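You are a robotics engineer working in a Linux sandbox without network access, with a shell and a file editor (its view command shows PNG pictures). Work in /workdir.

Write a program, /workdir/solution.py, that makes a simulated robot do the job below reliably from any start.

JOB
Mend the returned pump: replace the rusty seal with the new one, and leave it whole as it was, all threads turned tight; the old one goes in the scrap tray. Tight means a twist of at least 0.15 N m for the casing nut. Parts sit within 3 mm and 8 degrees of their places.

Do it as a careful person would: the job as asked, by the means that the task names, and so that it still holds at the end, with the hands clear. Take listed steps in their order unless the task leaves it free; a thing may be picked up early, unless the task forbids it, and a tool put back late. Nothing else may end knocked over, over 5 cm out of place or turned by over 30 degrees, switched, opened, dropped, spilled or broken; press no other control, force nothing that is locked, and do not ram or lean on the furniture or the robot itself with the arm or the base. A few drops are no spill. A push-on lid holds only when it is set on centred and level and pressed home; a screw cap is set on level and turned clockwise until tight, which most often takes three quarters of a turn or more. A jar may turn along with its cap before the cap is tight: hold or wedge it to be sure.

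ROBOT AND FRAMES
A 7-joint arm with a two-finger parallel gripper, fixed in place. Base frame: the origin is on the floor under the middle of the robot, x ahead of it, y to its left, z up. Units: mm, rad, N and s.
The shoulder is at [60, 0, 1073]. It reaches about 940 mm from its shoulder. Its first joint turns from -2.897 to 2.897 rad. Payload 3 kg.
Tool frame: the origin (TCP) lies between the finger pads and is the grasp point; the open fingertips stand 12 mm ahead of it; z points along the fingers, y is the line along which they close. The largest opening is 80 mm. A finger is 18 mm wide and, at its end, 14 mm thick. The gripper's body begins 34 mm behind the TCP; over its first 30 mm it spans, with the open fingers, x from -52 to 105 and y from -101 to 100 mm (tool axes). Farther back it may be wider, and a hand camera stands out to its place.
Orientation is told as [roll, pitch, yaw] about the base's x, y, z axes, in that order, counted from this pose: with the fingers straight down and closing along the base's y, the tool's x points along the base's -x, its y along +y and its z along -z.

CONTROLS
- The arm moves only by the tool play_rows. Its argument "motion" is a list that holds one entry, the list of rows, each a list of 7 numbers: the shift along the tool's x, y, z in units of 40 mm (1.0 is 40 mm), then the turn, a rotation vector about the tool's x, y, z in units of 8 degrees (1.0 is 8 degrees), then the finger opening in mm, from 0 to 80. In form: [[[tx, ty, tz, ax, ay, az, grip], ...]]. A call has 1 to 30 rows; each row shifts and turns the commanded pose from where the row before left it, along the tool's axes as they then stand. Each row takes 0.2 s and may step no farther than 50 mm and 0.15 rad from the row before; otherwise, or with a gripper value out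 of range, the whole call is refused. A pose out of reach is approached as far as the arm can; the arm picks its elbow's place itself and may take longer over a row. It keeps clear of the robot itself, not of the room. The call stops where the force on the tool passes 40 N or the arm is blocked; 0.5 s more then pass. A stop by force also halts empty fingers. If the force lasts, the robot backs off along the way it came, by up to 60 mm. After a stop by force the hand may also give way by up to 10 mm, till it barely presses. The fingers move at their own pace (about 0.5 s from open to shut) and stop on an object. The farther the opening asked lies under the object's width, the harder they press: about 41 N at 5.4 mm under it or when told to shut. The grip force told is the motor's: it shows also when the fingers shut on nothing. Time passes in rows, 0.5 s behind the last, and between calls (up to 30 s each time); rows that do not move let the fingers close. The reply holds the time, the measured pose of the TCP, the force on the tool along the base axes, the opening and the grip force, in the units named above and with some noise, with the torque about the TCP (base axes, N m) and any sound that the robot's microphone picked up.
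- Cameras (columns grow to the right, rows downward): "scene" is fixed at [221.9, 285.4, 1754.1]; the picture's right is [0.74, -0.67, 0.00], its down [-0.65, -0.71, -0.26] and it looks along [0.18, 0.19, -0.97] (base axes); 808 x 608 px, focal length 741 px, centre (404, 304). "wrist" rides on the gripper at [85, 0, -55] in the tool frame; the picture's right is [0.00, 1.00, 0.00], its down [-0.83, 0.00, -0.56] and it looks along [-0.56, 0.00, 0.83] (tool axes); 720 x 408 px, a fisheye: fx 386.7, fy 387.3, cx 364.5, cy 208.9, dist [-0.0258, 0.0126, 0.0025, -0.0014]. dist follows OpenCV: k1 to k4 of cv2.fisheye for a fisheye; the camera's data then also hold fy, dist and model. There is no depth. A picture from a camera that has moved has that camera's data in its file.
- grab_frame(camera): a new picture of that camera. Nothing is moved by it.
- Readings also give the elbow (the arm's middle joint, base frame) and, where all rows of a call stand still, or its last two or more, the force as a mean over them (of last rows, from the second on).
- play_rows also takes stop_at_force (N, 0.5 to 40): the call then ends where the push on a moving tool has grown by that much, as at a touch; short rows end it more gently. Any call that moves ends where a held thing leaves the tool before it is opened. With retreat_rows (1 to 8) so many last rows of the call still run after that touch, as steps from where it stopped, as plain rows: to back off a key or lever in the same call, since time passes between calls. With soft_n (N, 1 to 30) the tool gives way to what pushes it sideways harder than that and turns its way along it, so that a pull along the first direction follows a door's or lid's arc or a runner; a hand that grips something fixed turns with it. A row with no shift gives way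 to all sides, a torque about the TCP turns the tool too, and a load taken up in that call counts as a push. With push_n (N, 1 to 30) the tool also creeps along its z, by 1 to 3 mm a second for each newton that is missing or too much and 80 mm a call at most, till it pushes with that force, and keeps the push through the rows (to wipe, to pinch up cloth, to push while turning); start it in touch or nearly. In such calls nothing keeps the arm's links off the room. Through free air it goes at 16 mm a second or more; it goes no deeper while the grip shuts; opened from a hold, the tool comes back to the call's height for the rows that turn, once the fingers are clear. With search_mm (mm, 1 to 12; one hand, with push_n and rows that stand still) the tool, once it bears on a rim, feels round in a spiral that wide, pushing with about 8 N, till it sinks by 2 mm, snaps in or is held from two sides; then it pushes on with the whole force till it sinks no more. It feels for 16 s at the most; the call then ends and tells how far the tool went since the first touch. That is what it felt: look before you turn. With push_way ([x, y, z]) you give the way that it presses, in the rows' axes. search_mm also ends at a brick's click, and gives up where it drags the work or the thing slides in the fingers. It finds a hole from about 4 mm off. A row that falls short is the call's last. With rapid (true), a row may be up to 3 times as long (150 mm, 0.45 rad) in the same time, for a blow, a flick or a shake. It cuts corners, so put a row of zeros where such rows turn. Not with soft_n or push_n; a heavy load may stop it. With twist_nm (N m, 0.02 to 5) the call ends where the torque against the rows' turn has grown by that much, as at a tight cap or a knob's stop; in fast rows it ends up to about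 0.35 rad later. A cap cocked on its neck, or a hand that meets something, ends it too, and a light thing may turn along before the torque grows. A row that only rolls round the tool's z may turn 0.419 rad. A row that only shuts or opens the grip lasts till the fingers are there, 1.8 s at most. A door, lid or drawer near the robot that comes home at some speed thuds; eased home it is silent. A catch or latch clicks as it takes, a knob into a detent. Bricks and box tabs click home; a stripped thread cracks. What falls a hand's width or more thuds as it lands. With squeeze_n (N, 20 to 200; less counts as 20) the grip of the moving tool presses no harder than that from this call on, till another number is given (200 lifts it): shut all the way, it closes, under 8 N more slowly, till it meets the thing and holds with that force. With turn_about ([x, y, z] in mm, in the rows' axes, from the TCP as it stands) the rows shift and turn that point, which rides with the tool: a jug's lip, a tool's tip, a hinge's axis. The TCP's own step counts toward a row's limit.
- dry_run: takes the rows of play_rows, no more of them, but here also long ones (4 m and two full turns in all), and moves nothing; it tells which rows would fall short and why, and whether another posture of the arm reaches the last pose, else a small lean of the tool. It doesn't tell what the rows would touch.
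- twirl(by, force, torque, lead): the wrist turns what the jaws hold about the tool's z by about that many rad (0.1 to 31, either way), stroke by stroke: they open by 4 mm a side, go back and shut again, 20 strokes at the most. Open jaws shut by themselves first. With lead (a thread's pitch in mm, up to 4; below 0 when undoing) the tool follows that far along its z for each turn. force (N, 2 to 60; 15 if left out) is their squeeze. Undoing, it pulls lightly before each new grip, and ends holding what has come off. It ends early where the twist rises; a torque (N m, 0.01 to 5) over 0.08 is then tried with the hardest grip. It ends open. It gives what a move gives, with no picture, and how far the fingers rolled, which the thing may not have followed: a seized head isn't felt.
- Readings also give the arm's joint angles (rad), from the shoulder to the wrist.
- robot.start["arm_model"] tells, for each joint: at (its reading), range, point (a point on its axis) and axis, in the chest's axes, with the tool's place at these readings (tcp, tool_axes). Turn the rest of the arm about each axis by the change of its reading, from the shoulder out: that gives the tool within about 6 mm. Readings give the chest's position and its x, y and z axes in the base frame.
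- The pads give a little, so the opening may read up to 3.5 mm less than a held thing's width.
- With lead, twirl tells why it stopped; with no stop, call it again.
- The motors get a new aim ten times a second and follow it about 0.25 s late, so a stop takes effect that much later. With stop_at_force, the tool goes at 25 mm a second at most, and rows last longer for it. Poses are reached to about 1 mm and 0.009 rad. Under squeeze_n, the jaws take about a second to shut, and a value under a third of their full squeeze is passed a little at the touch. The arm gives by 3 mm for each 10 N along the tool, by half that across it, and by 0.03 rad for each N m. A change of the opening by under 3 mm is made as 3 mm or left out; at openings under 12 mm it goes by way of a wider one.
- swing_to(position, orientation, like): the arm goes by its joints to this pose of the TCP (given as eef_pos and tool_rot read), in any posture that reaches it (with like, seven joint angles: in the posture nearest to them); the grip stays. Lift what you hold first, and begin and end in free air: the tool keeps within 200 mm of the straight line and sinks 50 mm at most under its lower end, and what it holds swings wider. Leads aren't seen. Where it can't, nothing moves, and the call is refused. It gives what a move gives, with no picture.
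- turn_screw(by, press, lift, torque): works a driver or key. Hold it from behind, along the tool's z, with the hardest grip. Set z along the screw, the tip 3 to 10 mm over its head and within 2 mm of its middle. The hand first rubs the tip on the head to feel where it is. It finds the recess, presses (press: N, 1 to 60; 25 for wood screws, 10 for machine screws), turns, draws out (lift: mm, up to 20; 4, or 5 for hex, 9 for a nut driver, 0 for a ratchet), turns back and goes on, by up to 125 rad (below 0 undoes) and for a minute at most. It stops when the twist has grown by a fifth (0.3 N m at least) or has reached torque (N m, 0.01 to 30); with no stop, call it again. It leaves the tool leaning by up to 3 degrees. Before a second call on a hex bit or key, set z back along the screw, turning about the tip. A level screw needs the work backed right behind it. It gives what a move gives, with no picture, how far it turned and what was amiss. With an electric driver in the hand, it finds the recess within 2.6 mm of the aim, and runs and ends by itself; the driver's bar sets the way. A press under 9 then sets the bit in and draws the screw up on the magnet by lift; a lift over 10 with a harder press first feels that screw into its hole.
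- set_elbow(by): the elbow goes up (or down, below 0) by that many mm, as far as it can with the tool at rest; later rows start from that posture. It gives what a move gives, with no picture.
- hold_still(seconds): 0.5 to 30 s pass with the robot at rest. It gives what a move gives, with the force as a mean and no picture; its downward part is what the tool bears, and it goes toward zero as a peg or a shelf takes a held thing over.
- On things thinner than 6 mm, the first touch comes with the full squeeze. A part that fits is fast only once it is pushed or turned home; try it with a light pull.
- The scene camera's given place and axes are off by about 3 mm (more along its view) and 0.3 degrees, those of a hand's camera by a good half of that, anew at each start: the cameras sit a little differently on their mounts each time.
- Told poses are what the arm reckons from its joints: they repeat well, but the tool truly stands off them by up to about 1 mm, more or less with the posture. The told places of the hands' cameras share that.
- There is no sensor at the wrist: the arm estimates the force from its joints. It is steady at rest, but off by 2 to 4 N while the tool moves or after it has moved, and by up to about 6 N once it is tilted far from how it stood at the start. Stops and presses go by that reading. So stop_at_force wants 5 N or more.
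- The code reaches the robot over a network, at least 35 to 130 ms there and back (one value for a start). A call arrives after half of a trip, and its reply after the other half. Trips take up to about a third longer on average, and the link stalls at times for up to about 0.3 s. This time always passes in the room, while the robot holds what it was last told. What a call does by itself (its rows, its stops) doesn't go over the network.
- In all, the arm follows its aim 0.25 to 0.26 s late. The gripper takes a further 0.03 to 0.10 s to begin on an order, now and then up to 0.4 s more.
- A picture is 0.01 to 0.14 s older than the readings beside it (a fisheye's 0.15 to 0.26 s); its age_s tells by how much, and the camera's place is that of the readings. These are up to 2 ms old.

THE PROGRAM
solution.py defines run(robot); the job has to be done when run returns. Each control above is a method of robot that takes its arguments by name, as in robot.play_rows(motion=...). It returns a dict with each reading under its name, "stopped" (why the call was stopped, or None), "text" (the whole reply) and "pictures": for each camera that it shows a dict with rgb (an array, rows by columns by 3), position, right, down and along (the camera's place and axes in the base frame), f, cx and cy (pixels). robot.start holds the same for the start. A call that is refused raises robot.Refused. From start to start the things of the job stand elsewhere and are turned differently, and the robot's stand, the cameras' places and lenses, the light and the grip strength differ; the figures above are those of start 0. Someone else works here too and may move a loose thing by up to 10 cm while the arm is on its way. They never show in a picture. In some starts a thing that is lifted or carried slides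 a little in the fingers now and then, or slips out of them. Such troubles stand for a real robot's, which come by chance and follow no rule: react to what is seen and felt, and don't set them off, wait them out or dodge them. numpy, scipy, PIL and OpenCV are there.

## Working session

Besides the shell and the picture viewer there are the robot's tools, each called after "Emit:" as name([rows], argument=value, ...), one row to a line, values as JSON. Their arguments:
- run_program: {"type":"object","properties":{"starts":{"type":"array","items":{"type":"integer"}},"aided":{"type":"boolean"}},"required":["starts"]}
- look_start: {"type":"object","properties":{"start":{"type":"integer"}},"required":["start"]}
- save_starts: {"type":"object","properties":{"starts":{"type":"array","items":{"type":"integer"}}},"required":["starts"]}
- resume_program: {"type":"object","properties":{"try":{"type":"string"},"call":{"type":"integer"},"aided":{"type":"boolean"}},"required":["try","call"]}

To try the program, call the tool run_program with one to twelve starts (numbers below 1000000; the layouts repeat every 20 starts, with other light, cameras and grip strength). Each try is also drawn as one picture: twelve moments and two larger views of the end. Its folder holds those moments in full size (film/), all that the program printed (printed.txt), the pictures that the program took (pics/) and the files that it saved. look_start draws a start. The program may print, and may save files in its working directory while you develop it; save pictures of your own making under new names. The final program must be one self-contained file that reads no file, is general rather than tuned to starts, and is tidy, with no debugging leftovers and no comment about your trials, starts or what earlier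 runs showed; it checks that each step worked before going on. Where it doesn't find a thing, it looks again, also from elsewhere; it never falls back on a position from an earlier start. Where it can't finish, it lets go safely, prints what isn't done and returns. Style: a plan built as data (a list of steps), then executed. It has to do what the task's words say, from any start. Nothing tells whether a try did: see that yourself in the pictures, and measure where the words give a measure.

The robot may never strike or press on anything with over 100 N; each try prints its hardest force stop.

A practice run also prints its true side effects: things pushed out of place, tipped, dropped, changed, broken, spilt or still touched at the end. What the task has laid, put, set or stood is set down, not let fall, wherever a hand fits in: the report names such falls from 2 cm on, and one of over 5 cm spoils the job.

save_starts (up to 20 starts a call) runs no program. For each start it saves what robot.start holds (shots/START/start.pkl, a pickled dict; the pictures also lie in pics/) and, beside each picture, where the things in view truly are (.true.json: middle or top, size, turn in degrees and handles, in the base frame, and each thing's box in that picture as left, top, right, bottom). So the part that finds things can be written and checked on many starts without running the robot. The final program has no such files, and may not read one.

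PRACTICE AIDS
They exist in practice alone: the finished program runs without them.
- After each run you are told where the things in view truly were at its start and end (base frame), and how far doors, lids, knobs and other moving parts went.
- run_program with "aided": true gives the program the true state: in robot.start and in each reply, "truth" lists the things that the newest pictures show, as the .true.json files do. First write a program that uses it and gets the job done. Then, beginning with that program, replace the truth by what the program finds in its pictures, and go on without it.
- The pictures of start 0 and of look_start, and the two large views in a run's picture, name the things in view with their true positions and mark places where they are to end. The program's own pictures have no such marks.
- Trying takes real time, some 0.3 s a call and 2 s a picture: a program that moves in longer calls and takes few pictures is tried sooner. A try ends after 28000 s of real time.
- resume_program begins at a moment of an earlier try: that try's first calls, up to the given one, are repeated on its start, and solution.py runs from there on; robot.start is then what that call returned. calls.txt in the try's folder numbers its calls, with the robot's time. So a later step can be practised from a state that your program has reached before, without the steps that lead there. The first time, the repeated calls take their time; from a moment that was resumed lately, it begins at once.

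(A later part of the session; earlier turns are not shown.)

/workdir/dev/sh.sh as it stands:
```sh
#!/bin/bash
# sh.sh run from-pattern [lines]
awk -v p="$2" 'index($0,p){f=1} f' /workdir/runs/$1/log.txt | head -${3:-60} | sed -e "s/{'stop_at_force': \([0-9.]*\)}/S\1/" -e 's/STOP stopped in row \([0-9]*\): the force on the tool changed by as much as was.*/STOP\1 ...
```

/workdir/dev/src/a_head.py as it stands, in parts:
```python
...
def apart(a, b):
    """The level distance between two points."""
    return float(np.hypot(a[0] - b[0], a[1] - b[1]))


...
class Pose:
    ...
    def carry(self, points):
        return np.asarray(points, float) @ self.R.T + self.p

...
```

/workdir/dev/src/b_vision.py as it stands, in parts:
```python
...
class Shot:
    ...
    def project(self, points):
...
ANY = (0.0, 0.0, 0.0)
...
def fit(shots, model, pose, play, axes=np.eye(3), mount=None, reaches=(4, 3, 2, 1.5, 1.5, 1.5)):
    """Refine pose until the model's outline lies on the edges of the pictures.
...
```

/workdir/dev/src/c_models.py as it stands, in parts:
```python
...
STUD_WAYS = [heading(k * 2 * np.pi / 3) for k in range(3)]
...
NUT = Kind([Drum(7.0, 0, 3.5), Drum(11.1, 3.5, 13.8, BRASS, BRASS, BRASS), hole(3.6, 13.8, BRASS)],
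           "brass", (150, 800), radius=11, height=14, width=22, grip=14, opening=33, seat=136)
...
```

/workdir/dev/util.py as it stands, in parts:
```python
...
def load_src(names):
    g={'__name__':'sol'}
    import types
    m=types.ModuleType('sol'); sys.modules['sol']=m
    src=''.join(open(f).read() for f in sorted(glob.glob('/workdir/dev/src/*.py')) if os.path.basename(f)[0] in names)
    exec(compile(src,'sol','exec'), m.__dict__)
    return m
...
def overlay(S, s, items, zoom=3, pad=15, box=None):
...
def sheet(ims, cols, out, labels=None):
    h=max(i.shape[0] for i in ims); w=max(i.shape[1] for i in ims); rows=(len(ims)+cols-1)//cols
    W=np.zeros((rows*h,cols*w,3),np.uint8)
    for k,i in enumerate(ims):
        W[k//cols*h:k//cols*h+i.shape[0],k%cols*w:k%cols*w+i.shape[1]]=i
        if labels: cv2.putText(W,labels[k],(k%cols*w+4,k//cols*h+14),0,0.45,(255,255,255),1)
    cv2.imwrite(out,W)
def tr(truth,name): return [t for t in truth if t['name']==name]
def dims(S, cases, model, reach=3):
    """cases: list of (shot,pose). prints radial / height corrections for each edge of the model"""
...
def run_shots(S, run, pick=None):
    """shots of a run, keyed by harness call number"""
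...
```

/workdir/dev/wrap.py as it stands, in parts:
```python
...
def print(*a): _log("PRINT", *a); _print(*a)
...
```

View /workdir/dev/o.png

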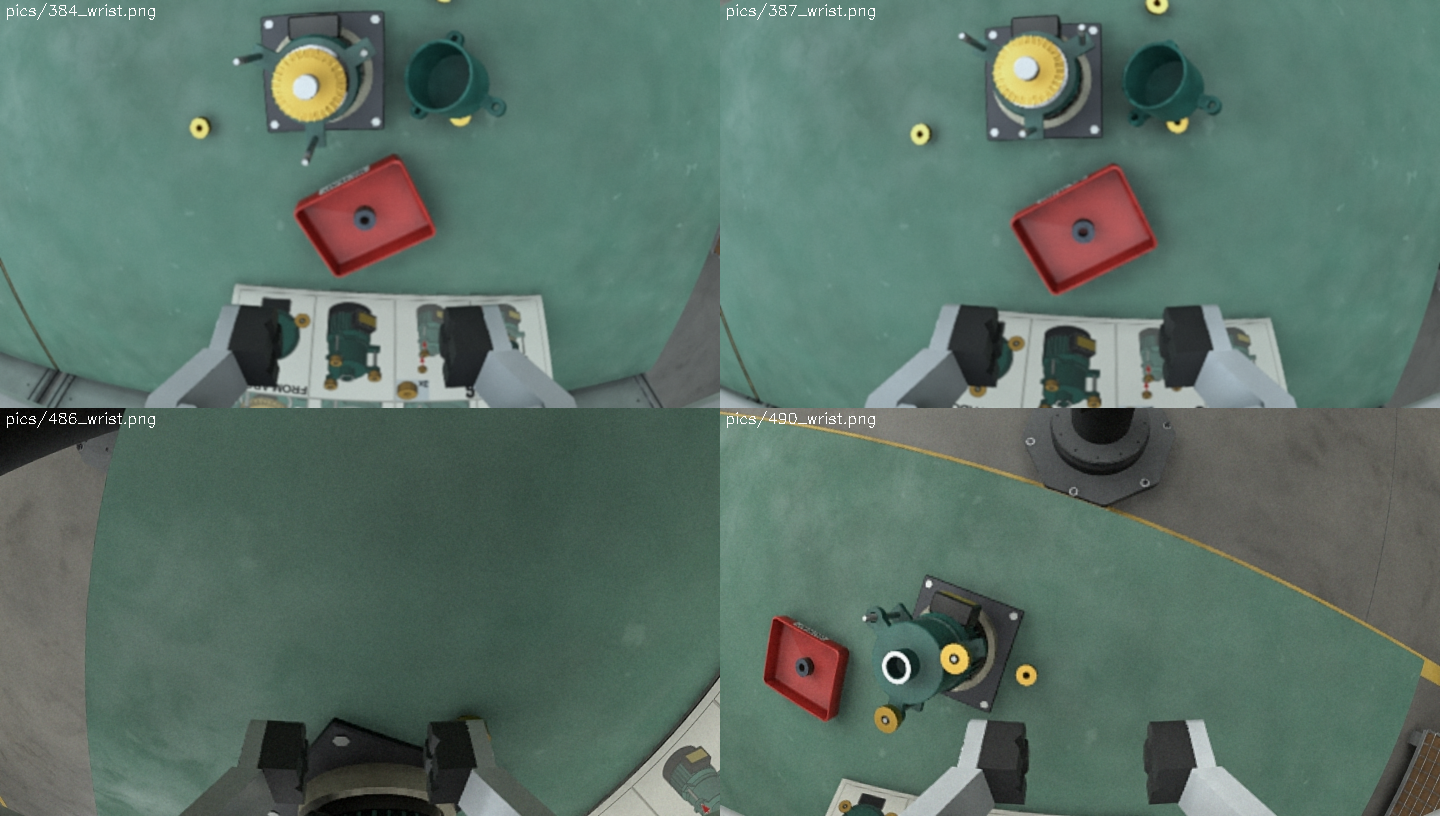

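```bash
cd /workdir && dev/sh.sh 024_start6 "STEP ('screw_on', 'nut 2" 130 | grep -v "rows[0-9]*  p.*e1[23].. *$" | cut -c1-150 | grep -v "S10" | head -40; grep twirl runs/024_start*/log.txt | sed 's/.*STOP//' ; grep -h "measure_held" runs/024_start{0,9,6}/log.txt | grep -B2 -E "<measure_held (clip|cover|new)" | sed 's/ returned.*//' | cut -c1-130 | grep -v "^--"
```

```text
STEP ('screw_on', 'nut 2') call 454 real 720
  FIT examine pics[459] p[457.39,-153.49,740.19] d[0.15,-0.26,-0.12] yaw-135.29 tilt0.0 met0.76 
 <examine nut 2 bench [457.39,-153.49,740.19] tilt0.0 | casing nut:[599,-41,883]/y48/t0 casing nut:[458,-153,747]/y-15/t0 casing nut:[494,95,747]/y-12
 <take nut 2 hand [-0.32,0.01,14.0] tilt0.3 | casing nut:[599,-41,883]/y48/t0 casing nut:[458,-153,747]/y-15/t1 casing nut:[494,95,747]/y-124/t0
  FIT measure_held pics[469] p[524.44,1.68,915.06] d[0.59,-0.11,0.46] yaw-21.56 tilt1.5 met0.61 
  FIT measure_held pics[469] p[526.2,1.56,916.13] d[-0.36,0.1,0.04] yaw-21.56 tilt0.2 met0.62 
 <measure_held nut 2 hand [-0.69,-0.05,13.97] tilt0.3 | casing nut:[599,-41,883]/y48/t0 casing nut:[527,2,923]/y99/t1 casing nut:[494,95,747]/y-124/t0
  FIT measure_pump pics[469] p[551.0,-40.64,740.31] d[0.73,0.03,0.0] yaw-0.94 tilt0.0 met0.49 
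 <line_up nut 2 hand [-0.69,-0.05,13.97] tilt0.3 | casing nut:[599,-41,883]/y48/t0 casing nut:[528,2,901]/y105/t0 casing nut:[494,95,747]/y-124/t0
  #473 rows7 S6.0 p[528.2,1.1,903.7] a[-0.1,-0.3,8.4] r[-0.004,0.004,3.128] F[0.7,0.3,0.4] m-0.08 w20.4/35.8 e1383 STOP4
PRINT screw_on nut 2: nut 2 does not go onto its stud
  #479 rows8 S6 p[453.5,-149.7,755.7] a[0.4,0.1,5.4] r[-0.003,0.002,0.771] F[1.0,0.1,-1.8] m-0.12 w20.4/36.0 e1314 STOP7
 <release nut 2 bench [454.04,-149.3,741.73] tilt0.1 | casing nut:[599,-41,883]/y48/t0 casing nut:[454,-149,747]/y-30/t0 casing nut:[494,95,747]/y-124
  FIT examine pics[487] p[453.61,-149.66,740.24] d[0.27,0.34,-0.07] yaw-150.59 tilt0.0 met0.76 
 <examine nut 2 bench [453.61,-149.66,740.24] tilt0.0 | casing nut:[599,-41,883]/y48/t0 casing nut:[454,-149,747]/y-30/t0 casing nut:[494,95,747]/y-12
 <take nut 2 hand [-0.53,-0.62,13.86] tilt0.0 | casing nut:[599,-41,883]/y48/t0 casing nut:[453,-149,747]/y-30/t0 casing nut:[494,95,747]/y-124/t0
  FIT measure_held pics[497] p[527.0,0.35,915.73] d[-0.46,-0.77,-0.11] yaw-36.80 tilt0.8 met0.59 
  FIT measure_held pics[497] p[528.0,0.29,916.34] d[-0.45,-0.71,-0.0] yaw-36.80 tilt0.1 met0.57 
 <measure_held nut 2 hand [-0.89,0.14,13.86] tilt0.0 | casing nut:[599,-41,883]/y48/t0 casing nut:[528,1,923]/y84/t0 casing nut:[494,95,747]/y-124/t0
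  FIT measure_pump pics[497] p[551.08,-40.66,740.31] d[0.08,-0.02,0.0] yaw-0.89 tilt0.0 met0.49 
 <line_up nut 2 hand [-0.89,0.14,13.86] tilt0.0 | casing nut:[599,-41,883]/y48/t0 casing nut:[528,2,901]/y90/t0 casing nut:[494,95,747]/y-124/t0
  #501 rows7 S6.0 p[528.6,1.9,903.5] a[-0.0,0.4,8.6] r[0.002,-0.001,3.124] F[-0.4,-1.8,-1.3] m-0.18 w21.1/36.2 e1383 STOP5
PRINT screw_on nut 2: nut 2 does not go onto its stud
  #508 rows8 S6 p[686.9,-96.6,753.9] a[0.4,0.9,3.7] r[-0.002,-0.002,2.861] F[0.4,-0.5,-0.3] m-0.22 w21.1/35.9 e1227 STOP8
 <release nut 2 bench [685.99,-96.45,740.04] tilt0.2 | casing nut:[599,-41,883]/y48/t0 casing nut:[687,-96,747]/y75/t0 casing nut:[494,95,747]/y-124/t
  FIT examine pics[514] p[686.52,-96.48,740.22] d[-0.16,-0.02,-0.09] yaw-45.79 tilt0.0 met0.71 
 <examine nut 2 bench [686.52,-96.48,740.22] tilt0.0 | casing nut:[599,-41,883]/y48/t0 casing nut:[687,-96,747]/y75/t0 casing nut:[494,95,747]/y-124/t
 <take nut 2 hand [0.34,0.03,13.48] tilt0.2 | casing nut:[599,-41,883]/y48/t0 casing nut:[687,-96,747]/y75/t0 casing nut:[494,95,747]/y-124/t0
  FIT measure_held pics[524] p[525.9,1.98,915.24] d[0.3,-0.03,0.23] yaw-22.31 tilt1.7 met0.59 
  FIT measure_held pics[524] p[527.88,1.84,916.44] d[0.07,0.1,-0.08] yaw-22.30 tilt0.3 met0.56 
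 <measure_held nut 2 hand [0.4,-0.09,13.56] tilt0.2 | casing nut:[599,-41,883]/y48/t0 casing nut:[528,2,923]/y99/t0 casing nut:[494,95,747]/y-124/t0
  FIT measure_pump pics[524] p[551.0,-40.8,740.31] d[-0.08,-0.14,0.0] yaw-0.86 tilt0.0 met0.49 
 <line_up nut 2 hand [0.4,-0.09,13.56] tilt0.2 | casing nut:[599,-41,883]/y48/t0 casing nut:[528,1,901]/y105/t0 casing nut:[494,95,747]/y-124/t0
  #528 rows7 S6.0 p[526.9,1.4,896.0] a[-0.4,0.4,1.4] r[-0.002,0.009,3.124] F[0.6,-0.5,-1.7] m-0.01 w20.4/35.8 e1382 STOP7
 <release nut 2 pump [527.4,1.5,882.45] tilt0.3 | casing nut:[599,-41,883]/y48/t0 casing nut:[527,2,889]/y105/t0 casing nut:[494,95,747]/y-124/t0
  #542 twirl {'by': 3.0, 'lead': 1.0, 'force': 30, 'torque': 0.18} p[527.9,3.0,890.6] a[0.3,1.9,0.3] r[0.0,-0.007,3.063] F[0.6,-0.7,-2.5] m-0.28 w33.6
STEP ('screw_on', 'nut 3') call 543 real 907
  FIT examine pics[549] p[493.82,94.12,740.34] d[-0.3,0.44,0.03] yaw119.73 tilt0.0 met0.79 
 <examine nut 3 bench [493.82,94.12,740.34] tilt0.0 | casing nut:[598,-41,883]/y46/t0 casing nut:[528,3,883]/y104/t0 casing nut:[494,95,747]/y-124/t0
 <take nut 3 hand [-0.29,0.23,13.16] tilt0.2 | casing nut:[598,-41,883]/y46/t0 casing nut:[528,3,883]/y104/t0 casing nut:[493,95,747]/y-124/t0
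 the twist at the wrist rose to the torque asked for ['fingers rolled: 0.035', 'stopped: the twist at the wrist rose to the torque asked for']
 the twist at the wrist rose to the torque asked for ['fingers rolled: 0.0', 'stopped: the twist at the wrist rose to the torque asked for']
 the twist at the wrist rose to the torque asked for ['fingers rolled: 0.0', 'stopped: the twist at the wrist rose to the torque asked for']
 the twist at the wrist rose to the torque asked for ['fingers rolled: 0.035', 'stopped: the twist at the wrist rose to the torque asked for']
 the twist at the wrist rose to the torque asked for ['fingers rolled: 0.367', 'stopped: the twist at the wrist rose to the torque asked for']
 the twist at the wrist rose to the torque asked for ['fingers rolled: 0.297', 'stopped: the twist at the wrist rose to the torque asked for']
 the twist at the wrist rose to the torque asked for ['fingers rolled: 0.035', 'stopped: the twist at the wrist rose to the torque asked for']
 the twist at the wrist rose to the torque asked for ['fingers rolled: 0.0', 'stopped: the twist at the wrist rose to the torque asked for']
 the twist at the wrist rose to the torque asked for ['fingers rolled: 0.035', 'stopped: the twist at the wrist rose to the torque asked for']
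 the twist at the wrist rose to the torque asked for ['fingers rolled: 0.035', 'stopped: the twist at the wrist rose to the torque asked for']
 the twist at the wrist rose to the torque asked for ['fingers rolled: 0.017', 'stopped: the twist at the wrist rose to the torque asked for']
  FIT measure_held pics[219] p[381.62,465.59,903.6] d[0.28,-0.86,0.41] yaw-135.13 tilt0.5 met0.60 
  FIT measure_held pics[219] p[381.77,465.13,904.47] d[0.13,-0.23,-0.21] yaw-135.13 tilt0.3 met0.58 
 <measure_held new seal hand [-5.62,-0.14,15.65] tilt20.0 | new seal:[381,466,911]/y23/t1
  FIT measure_held pics[259] p[381.58,467.07,906.92] d[-0.26,-0.37,0.29] yaw15.30 tilt0.0 met0.62 
  FIT measure_held pics[259] p[381.74,466.53,907.36] d[-0.23,-0.44,-0.27] yaw15.30 tilt0.2 met0.60 
 <measure_held new seal hand [0.69,-0.02,13.94] tilt0.1 | new seal:[381,467,915]/y174/t0
  FIT measure_held pics[321] p[381.6,466.24,906.03] d[0.12,-0.44,0.23] yaw46.02 tilt4.6 met0.72 
  FIT measure_held pics[321] p[380.98,467.34,905.59] d[-0.33,0.08,-0.04] yaw46.07 tilt0.2 met0.42 
 <measure_held clip hand [3.19,-0.0,15.04] tilt11.2 | impeller clip:[380,469,912]/y-44/t1
  FIT measure_held pics[344] p[382.85,467.17,907.71] d[0.04,0.02,0.04] yaw46.21 tilt5.9 met0.77 
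  FIT measure_held pics[344] p[382.41,467.34,908.02] d[-0.22,-0.42,-0.11] yaw46.31 tilt0.1 met0.29 
 <measure_held clip hand [-0.01,-0.08,13.37] tilt0.3 | impeller clip:[382,469,913]/y-44/t1
  FIT measure_held pics[365] p[382.2,466.94,906.94] d[0.45,-0.46,0.23] yaw46.51 tilt5.6 met0.72 
  FIT measure_held pics[365] p[381.96,466.6,907.67] d[-0.08,0.24,-0.03] yaw46.66 tilt0.3 met0.27 
 <measure_held clip hand [-0.04,0.16,13.19] tilt0.3 | impeller clip:[381,468,913]/y-44/t0
  FIT measure_held pics[386] p[382.91,467.19,906.2] d[0.65,-0.16,0.17] yaw46.02 tilt5.6 met0.79 
  FIT measure_held pics[386] p[382.88,467.26,906.38] d[0.6,-0.04,-0.13] yaw46.14 tilt0.3 met0.28 
 <measure_held clip hand [0.1,-0.08,13.49] tilt0.1 | impeller clip:[381,469,912]/y-44/t0
  FIT measure_held pics[224] p[382.55,395.66,906.98] d[0.11,-0.54,0.44] yaw0.00 tilt0.0 met0.57 
  FIT measure_held pics[224] p[382.56,395.6,907.03] d[-0.02,-0.12,-0.01] yaw0.00 tilt0.0 met0.57 
 <measure_held new seal hand [0.62,0.1,13.97] tilt0.1 | new seal:[382,396,914]/y-43/t0
  FIT measure_held pics[293] p[382.2,394.43,907.81] d[0.03,-0.8,0.5] yaw45.22 tilt5.2 met0.73 
  FIT measure_held pics[293] p[381.97,395.67,907.19] d[-0.07,-0.01,-0.1] yaw45.33 tilt0.0 met0.45 
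 <measure_held clip hand [0.02,-0.31,13.71] tilt0.2 | impeller clip:[381,396,913]/y-44/t1
  FIT measure_held pics[314] p[381.94,394.4,907.98] d[-0.68,-0.82,0.24] yaw45.48 tilt5.1 met0.66 
  FIT measure_held pics[314] p[381.5,395.15,907.64] d[-1.02,-0.46,-0.1] yaw45.56 tilt0.3 met0.46 
 <measure_held clip hand [-0.02,0.44,13.17] tilt0.3 | impeller clip:[381,396,914]/y-45/t0
  FIT measure_held pics[346] p[381.58,396.28,875.6] d[-0.23,0.56,0.16] yaw45.04 tilt0.5 met0.56 
  FIT measure_held pics[346] p[381.48,396.24,880.31] d[-0.31,0.54,-0.13] yaw45.01 tilt0.1 met0.16 
 <measure_held cover hand [0.04,-0.42,61.56] tilt0.3 | casing cover:[389,404,908]/y-45/t0
  FIT measure_held pics[368] p[382.0,395.04,878.66] d[0.25,-0.42,0.2] yaw46.00 tilt0.1 met0.55 
  FIT measure_held pics[368] p[381.98,395.01,878.62] d[0.22,-0.44,0.15] yaw45.99 tilt0.1 met0.54 
 <measure_held cover hand [-0.51,0.25,60.28] tilt0.3 | casing cover:[390,403,911]/y-44/t0
  FIT measure_held pics[228] p[550.08,-40.01,905.2] d[-0.73,-0.14,0.46] yaw59.87 tilt0.3 met0.60 
  FIT measure_held pics[228] p[551.78,-41.44,907.7] d[1.23,-1.16,-0.04] yaw59.87 tilt0.2 met0.11 
 <measure_held new seal hand [-0.09,-0.33,13.66] tilt0.2 | new seal:[550,-40,912]/y-151/t0
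  FIT measure_held pics[250] p[549.9,-39.42,908.06] d[-0.25,0.14,0.02] yaw60.28 tilt0.5 met0.57 
  FIT measure_held pics[250] p[549.99,-39.3,908.01] d[-0.17,0.26,-0.03] yaw60.28 tilt0.3 met0.56 
 <measure_held new seal hand [0.25,0.11,13.69] tilt0.4 | new seal:[550,-39,915]/y-151/t0
  FIT measure_held pics[377] p[549.01,-40.7,908.03] d[-0.31,-0.31,0.13] yaw-0.01 tilt5.4 met0.72 
  FIT measure_held pics[377] p[549.69,-39.58,907.35] d[0.14,0.41,-0.04] yaw0.10 tilt0.3 met0.57 
 <measure_held clip hand [-0.52,-0.24,13.85] tilt0.2 | impeller clip:[550,-39,913]/y-88/t0
  FIT measure_held pics[412] p[550.71,-41.11,878.15] d[-0.02,-0.02,0.06] yaw-0.33 tilt0.2 met0.55 
  FIT measure_held pics[412] p[550.69,-41.11,878.13] d[0.46,-0.03,0.04] yaw-0.34 tilt0.2 met0.55 
 <measure_held cover hand [-0.75,0.19,60.97] tilt0.3 | casing cover:[562,-41,910]/y-90/t0
```

```bash
cd /workdir && cat > dev/t11.py <<'EOF'
from util import *
S=load_src('abcde'); D=S.Drum; ANY=S.ANY
ims=[]
def crop(s,p,half,size=400,g=0.8):
    c=s.project(p); r=int(half*387/np.linalg.norm(p-s.origin))
    im=cv2.getRectSubPix(s.picture['rgb'][...,::-1].copy(),(2*r,2*r),tuple(map(float,c)))
    return (255*(cv2.resize(im,(size,size),interpolation=cv2.INTER_CUBIC)/255.)**g).astype(np.uint8)
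for run in ('024_start6','024_start9','024_start17','024_start19'):
    sh,meta=run_shots(S,run)
    s=[s for s in sh.values() if s.d['step']==('screw_on','nut 2') and s.d['parts']['nut 2'][0]=='hand'][0]
    ims.append(crop(s,S.Pose(*s.d['pump']).carry(48*S.STUD_WAYS[1]+145*S.UP),16))
    s=[s for s in sh.values() if s.d['step']==('fit_on_shaft','clip') and s.d['parts']['clip'][0]=='hand'][0]
    ims.append(crop(s,s.hand.p+7*s.hand.axis,14))
    s=[s for s in sh.values() if s.d['step']==('fit_on_shaft','clip') and s.d['parts']['clip'][0]=='bench'][0]
    ims.append(crop(s,s.d['parts']['clip'][1][0]+6*S.UP,14))
ims=ims[0::3]+ims[1::3]+ims[2::3]
sheet(ims,4,'/workdir/dev/o.png')
EOF
cd dev; python3 t11.py
```

```text
(no output)
```

View /workdir/dev/o.png

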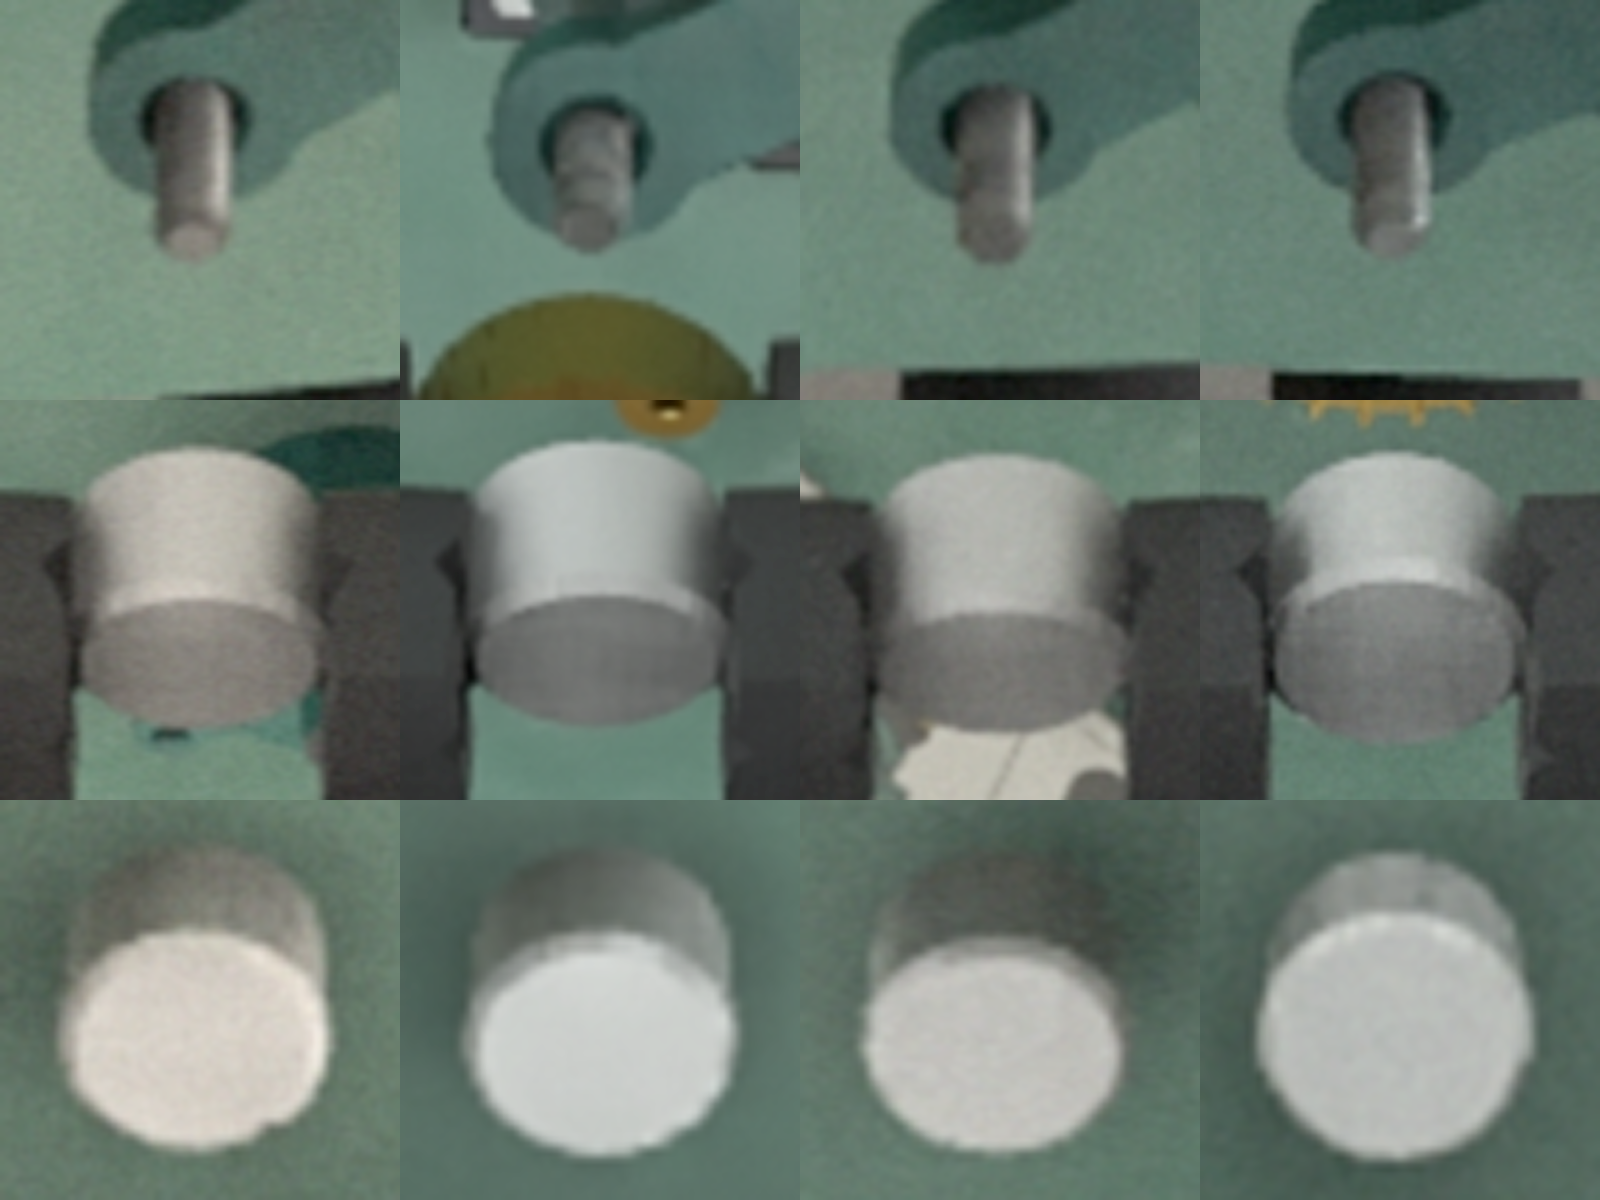

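```bash
cd /workdir && cat > dev/t12.py <<'EOF'
from util import *
S=load_src('abcde'); D=S.Drum; ANY=S.ANY
CL=[D(9.0,0,11,None,ANY,ANY),D(8.1,11,12,ANY)]
ST=[D(3.0,137,150.2,S.METAL,S.METAL)]
held=[];bench=[];studs=[]
for run in sorted(os.listdir('/workdir/runs')):
    if not run.startswith('024'): continue
    sh,meta=run_shots(S,run)
    for n,s in sh.items():
        st=s.d['step']
        if st==('fit_on_shaft','clip'):
            place,pose=s.d['parts']['clip']; pose=S.Pose(*pose); t=tr(s.truth,'impeller clip')
            if place=='hand':
                pose=s.hand@pose; p,met=S.fit([s],CL,pose,(1.5,1,1.5,0,0.05,0),s.hand.R); q,m2=S.fit([s],CL,pose,(1.5,1,0.2,0,0.003,0),s.hand.R)
                print(run[4:],n,'held',np.round(s.hand.R.T@(p.p-pose.p),2),round(np.degrees(p.tilt),1),round(met,2),np.round(s.hand.R.T@(q.p-pose.p),2),round(m2,2),np.round(q.p+6*q.axis,1),t[0]['centre'],t[0]['tilt']); held.append((s,q))
            elif place=='bench' and t and S.apart(t[0]['centre'],pose.p)<3:
                p,met=S.fit([s],CL,pose,(2,2,0.3,0,0,0)); bench.append((s,p)); print(run[4:],n,'bench',np.round(p.p-pose.p,2),round(met,2),np.round(p.p,1),t[0]['centre'])
        if st[0]=='screw_on' and s.d['parts'][st[1]][0]=='hand':
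            k=int(st[1][-1])-1; pump=S.Pose(*s.d['pump']); p0=pump@S.Pose(48*S.STUD_WAYS[k])
            s.in_front=(S.NUT.model,s.hand@S.Pose(*s.d['parts'][st[1]][1]))
            p,met=S.fit([s],ST,p0,(1.5,1.5,0,0,0,0),reaches=(5,4,3,2,1.5,1.5)); studs.append((s,p))
            last=list(sh.values())[-1]
            print(run[4:],n,st[1],np.round(p.p[:2],2),np.round(s.hand.R.T@(p.p-p0.p),2)[:2],round(met,2))
dims(S,held,CL);dims(S,bench,CL);dims(S,studs,ST)
sheet([overlay(S,s,[(ST,p)],zoom=250) for s,p in studs],7,'/workdir/dev/o.png')
EOF
cd dev; python3 t12.py
```

```text
start0 311 bench [ 1.37 -0.64 -0.03] 0.56 [434.1 599.9 739.9] [433.0, 600.0, 746.0]
start0 321 held [-0.66 -0.03  0.39] 1.5 0.73 [-0.51 -0.07  0.03] 0.64 [381.2 467.8 911.7] [380.0, 469.0, 912.0] 1
start0 334 bench [-0.44 -0.94  0.01] 0.66 [443.8 596.  739.9] [443.0, 596.0, 746.0]
start0 344 held [-0.64 -0.09  0.91] 1.6 0.83 [ 0.05 -0.14  0.06] 0.59 [382.8 467.8 914.1] [382.0, 469.0, 913.0] 1
start0 355 bench [ 0.27 -0.51 -0.02] 0.64 [445.3 596.8 739.9] [445.0, 597.0, 746.0]
start0 365 held [-1.49 -0.3   1.06] 1.6 0.81 [-0.59 -0.38  0.07] 0.56 [382.2 467.1 913.6] [381.0, 468.0, 913.0] 0
start0 376 bench [-0.42 -0.49 -0.06] 0.57 [444.2 597.  739.9] [444.0, 597.0, 746.0]
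start0 386 held [-0.81 -0.61  0.69] 1.5 0.84 [-0.33 -0.66  0.06] 0.71 [382.8 467.8 912.5] [381.0, 469.0, 912.0] 0
start17 372 bench [ 0.42 -0.16  0.09] 0.55 [311.1 371.6 740.5] [312.0, 372.0, 746.0]
start17 382 held [-0.21 -0.1  -0.68] 1.5 0.74 [-1.21 -0.14 -0.09] 0.65 [452.  397.1 914.3] [452.0, 397.0, 914.0] 0
start17 444 nut 1 [486.5  430.55] [0.7  1.02] 0.49
start17 478 nut 2 [407.32 409.88] [ 2.16 -0.49] 0.44
start17 517 nut 3 [464.13 349.29] [-2.02 -0.07] 0.24
start19 277 bench [-0.55  0.64  0.07] 0.71 [382.  571.  740.5] [382.0, 571.0, 746.0]
start19 287 held [ 0.04 -0.36 -0.4 ] 1.2 0.72 [-0.64 -0.35 -0.07] 0.72 [416.8 432.3 912.5] [417.0, 432.0, 913.0] 0
start19 364 nut 1 [450.79 465.59] [0.77 0.12] 0.64
start19 399 nut 2 [371.13 444.67] [ 1.55 -0.72] 0.37
start6 367 bench [-0.01  0.35  0.02] 0.61 [693.7 -45.2 740.3] [694.0, -45.0, 746.0]
start6 377 held [-0.37  0.14 -0.17] 1.0 0.77 [-0.74  0.15 -0.03] 0.78 [549.8 -39.3 913.4] [550.0, -39.0, 913.0] 0
start6 435 nut 1 [598.75 -40.78] [ 0.52 -0.09] 0.5
start6 469 nut 2 [525.36   1.82] [-1.26 -0.63] 0.24
start6 497 nut 2 [525.65   1.73] [-2.07 -0.17] 0.24
start6 524 nut 2 [525.66   1.73] [-2.11 -0.2 ] 0.24
start6 560 nut 3 [525.34 -80.11] [-1.26 -1.76] 0.37
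start8 273 bench [-0.27 -0.01  0.06] 0.52 [632.5 366.5 741.4] [632.0, 366.0, 746.0]
start8 283 held [-0.09  0.06 -0.83] 1.4 0.63 [-1.25  0.04 -0.08] 0.49 [487.2 362.  915.9] [487.0, 361.0, 915.0] 1
start9 283 bench [-0.24 -0.35  0.11] 0.72 [470.1 509.1 740.3] [470.0, 509.0, 746.0]
start9 293 held [ 0.14  0.14 -0.14] 0.9 0.74 [-0.15  0.09 -0.01] 0.68 [381.9 395.8 913.3] [381.0, 396.0, 913.0] 1
start9 304 bench [-0.34 -0.38  0.06] 0.69 [470.3 509.5 740.2] [470.0, 510.0, 746.0]
start9 314 held [0.03 0.83 0.  ] 0.8 0.74 [-0.14  0.85 -0.01] 0.74 [381.7 395.5 913.7] [381.0, 396.0, 914.0] 0
start9 392 nut 1 [416.27 430.82] [0.98 0.54] 0.51
start9 426 nut 2 [336.31 409.27] [ 1.3  -0.54] 0.46
start9 465 nut 3 [394.63 350.58] [ 0.09 -0.55] 0.45
  r=9.0 z=0..11 off=0 base  n=145 dr=+0.03 dz=-0.01 w=0.92 in1px=0.98 mad=0.16
  r=8.1 z=11..12 off=0 rim   n=308 dr=-0.18 dz=-0.01 w=0.72 in1px=0.87 mad=0.43
  r=9.0 z=0..11 off=0 sides n=160 dr=-0.12 dz=-0.00 w=0.88 in1px=0.84 mad=0.39
  r=9.0 z=0..11 off=0 base  n=229 dr=+0.04 dz=-0.09 w=0.57 in1px=0.93 mad=0.29
  r=8.1 z=11..12 off=0 rim   n=400 dr=+0.45 dz=-0.63 w=0.92 in1px=0.59 mad=0.80
  r=3.0 z=137..150.2 off=0 rim   n=260 dr=+0.00 dz=-0.07 w=0.40 in1px=0.59 mad=1.19
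  r=3.0 z=137..150.2 off=0 sides n=260 dr=-0.02 dz=-0.00 w=0.64 in1px=0.84 mad=0.31
```

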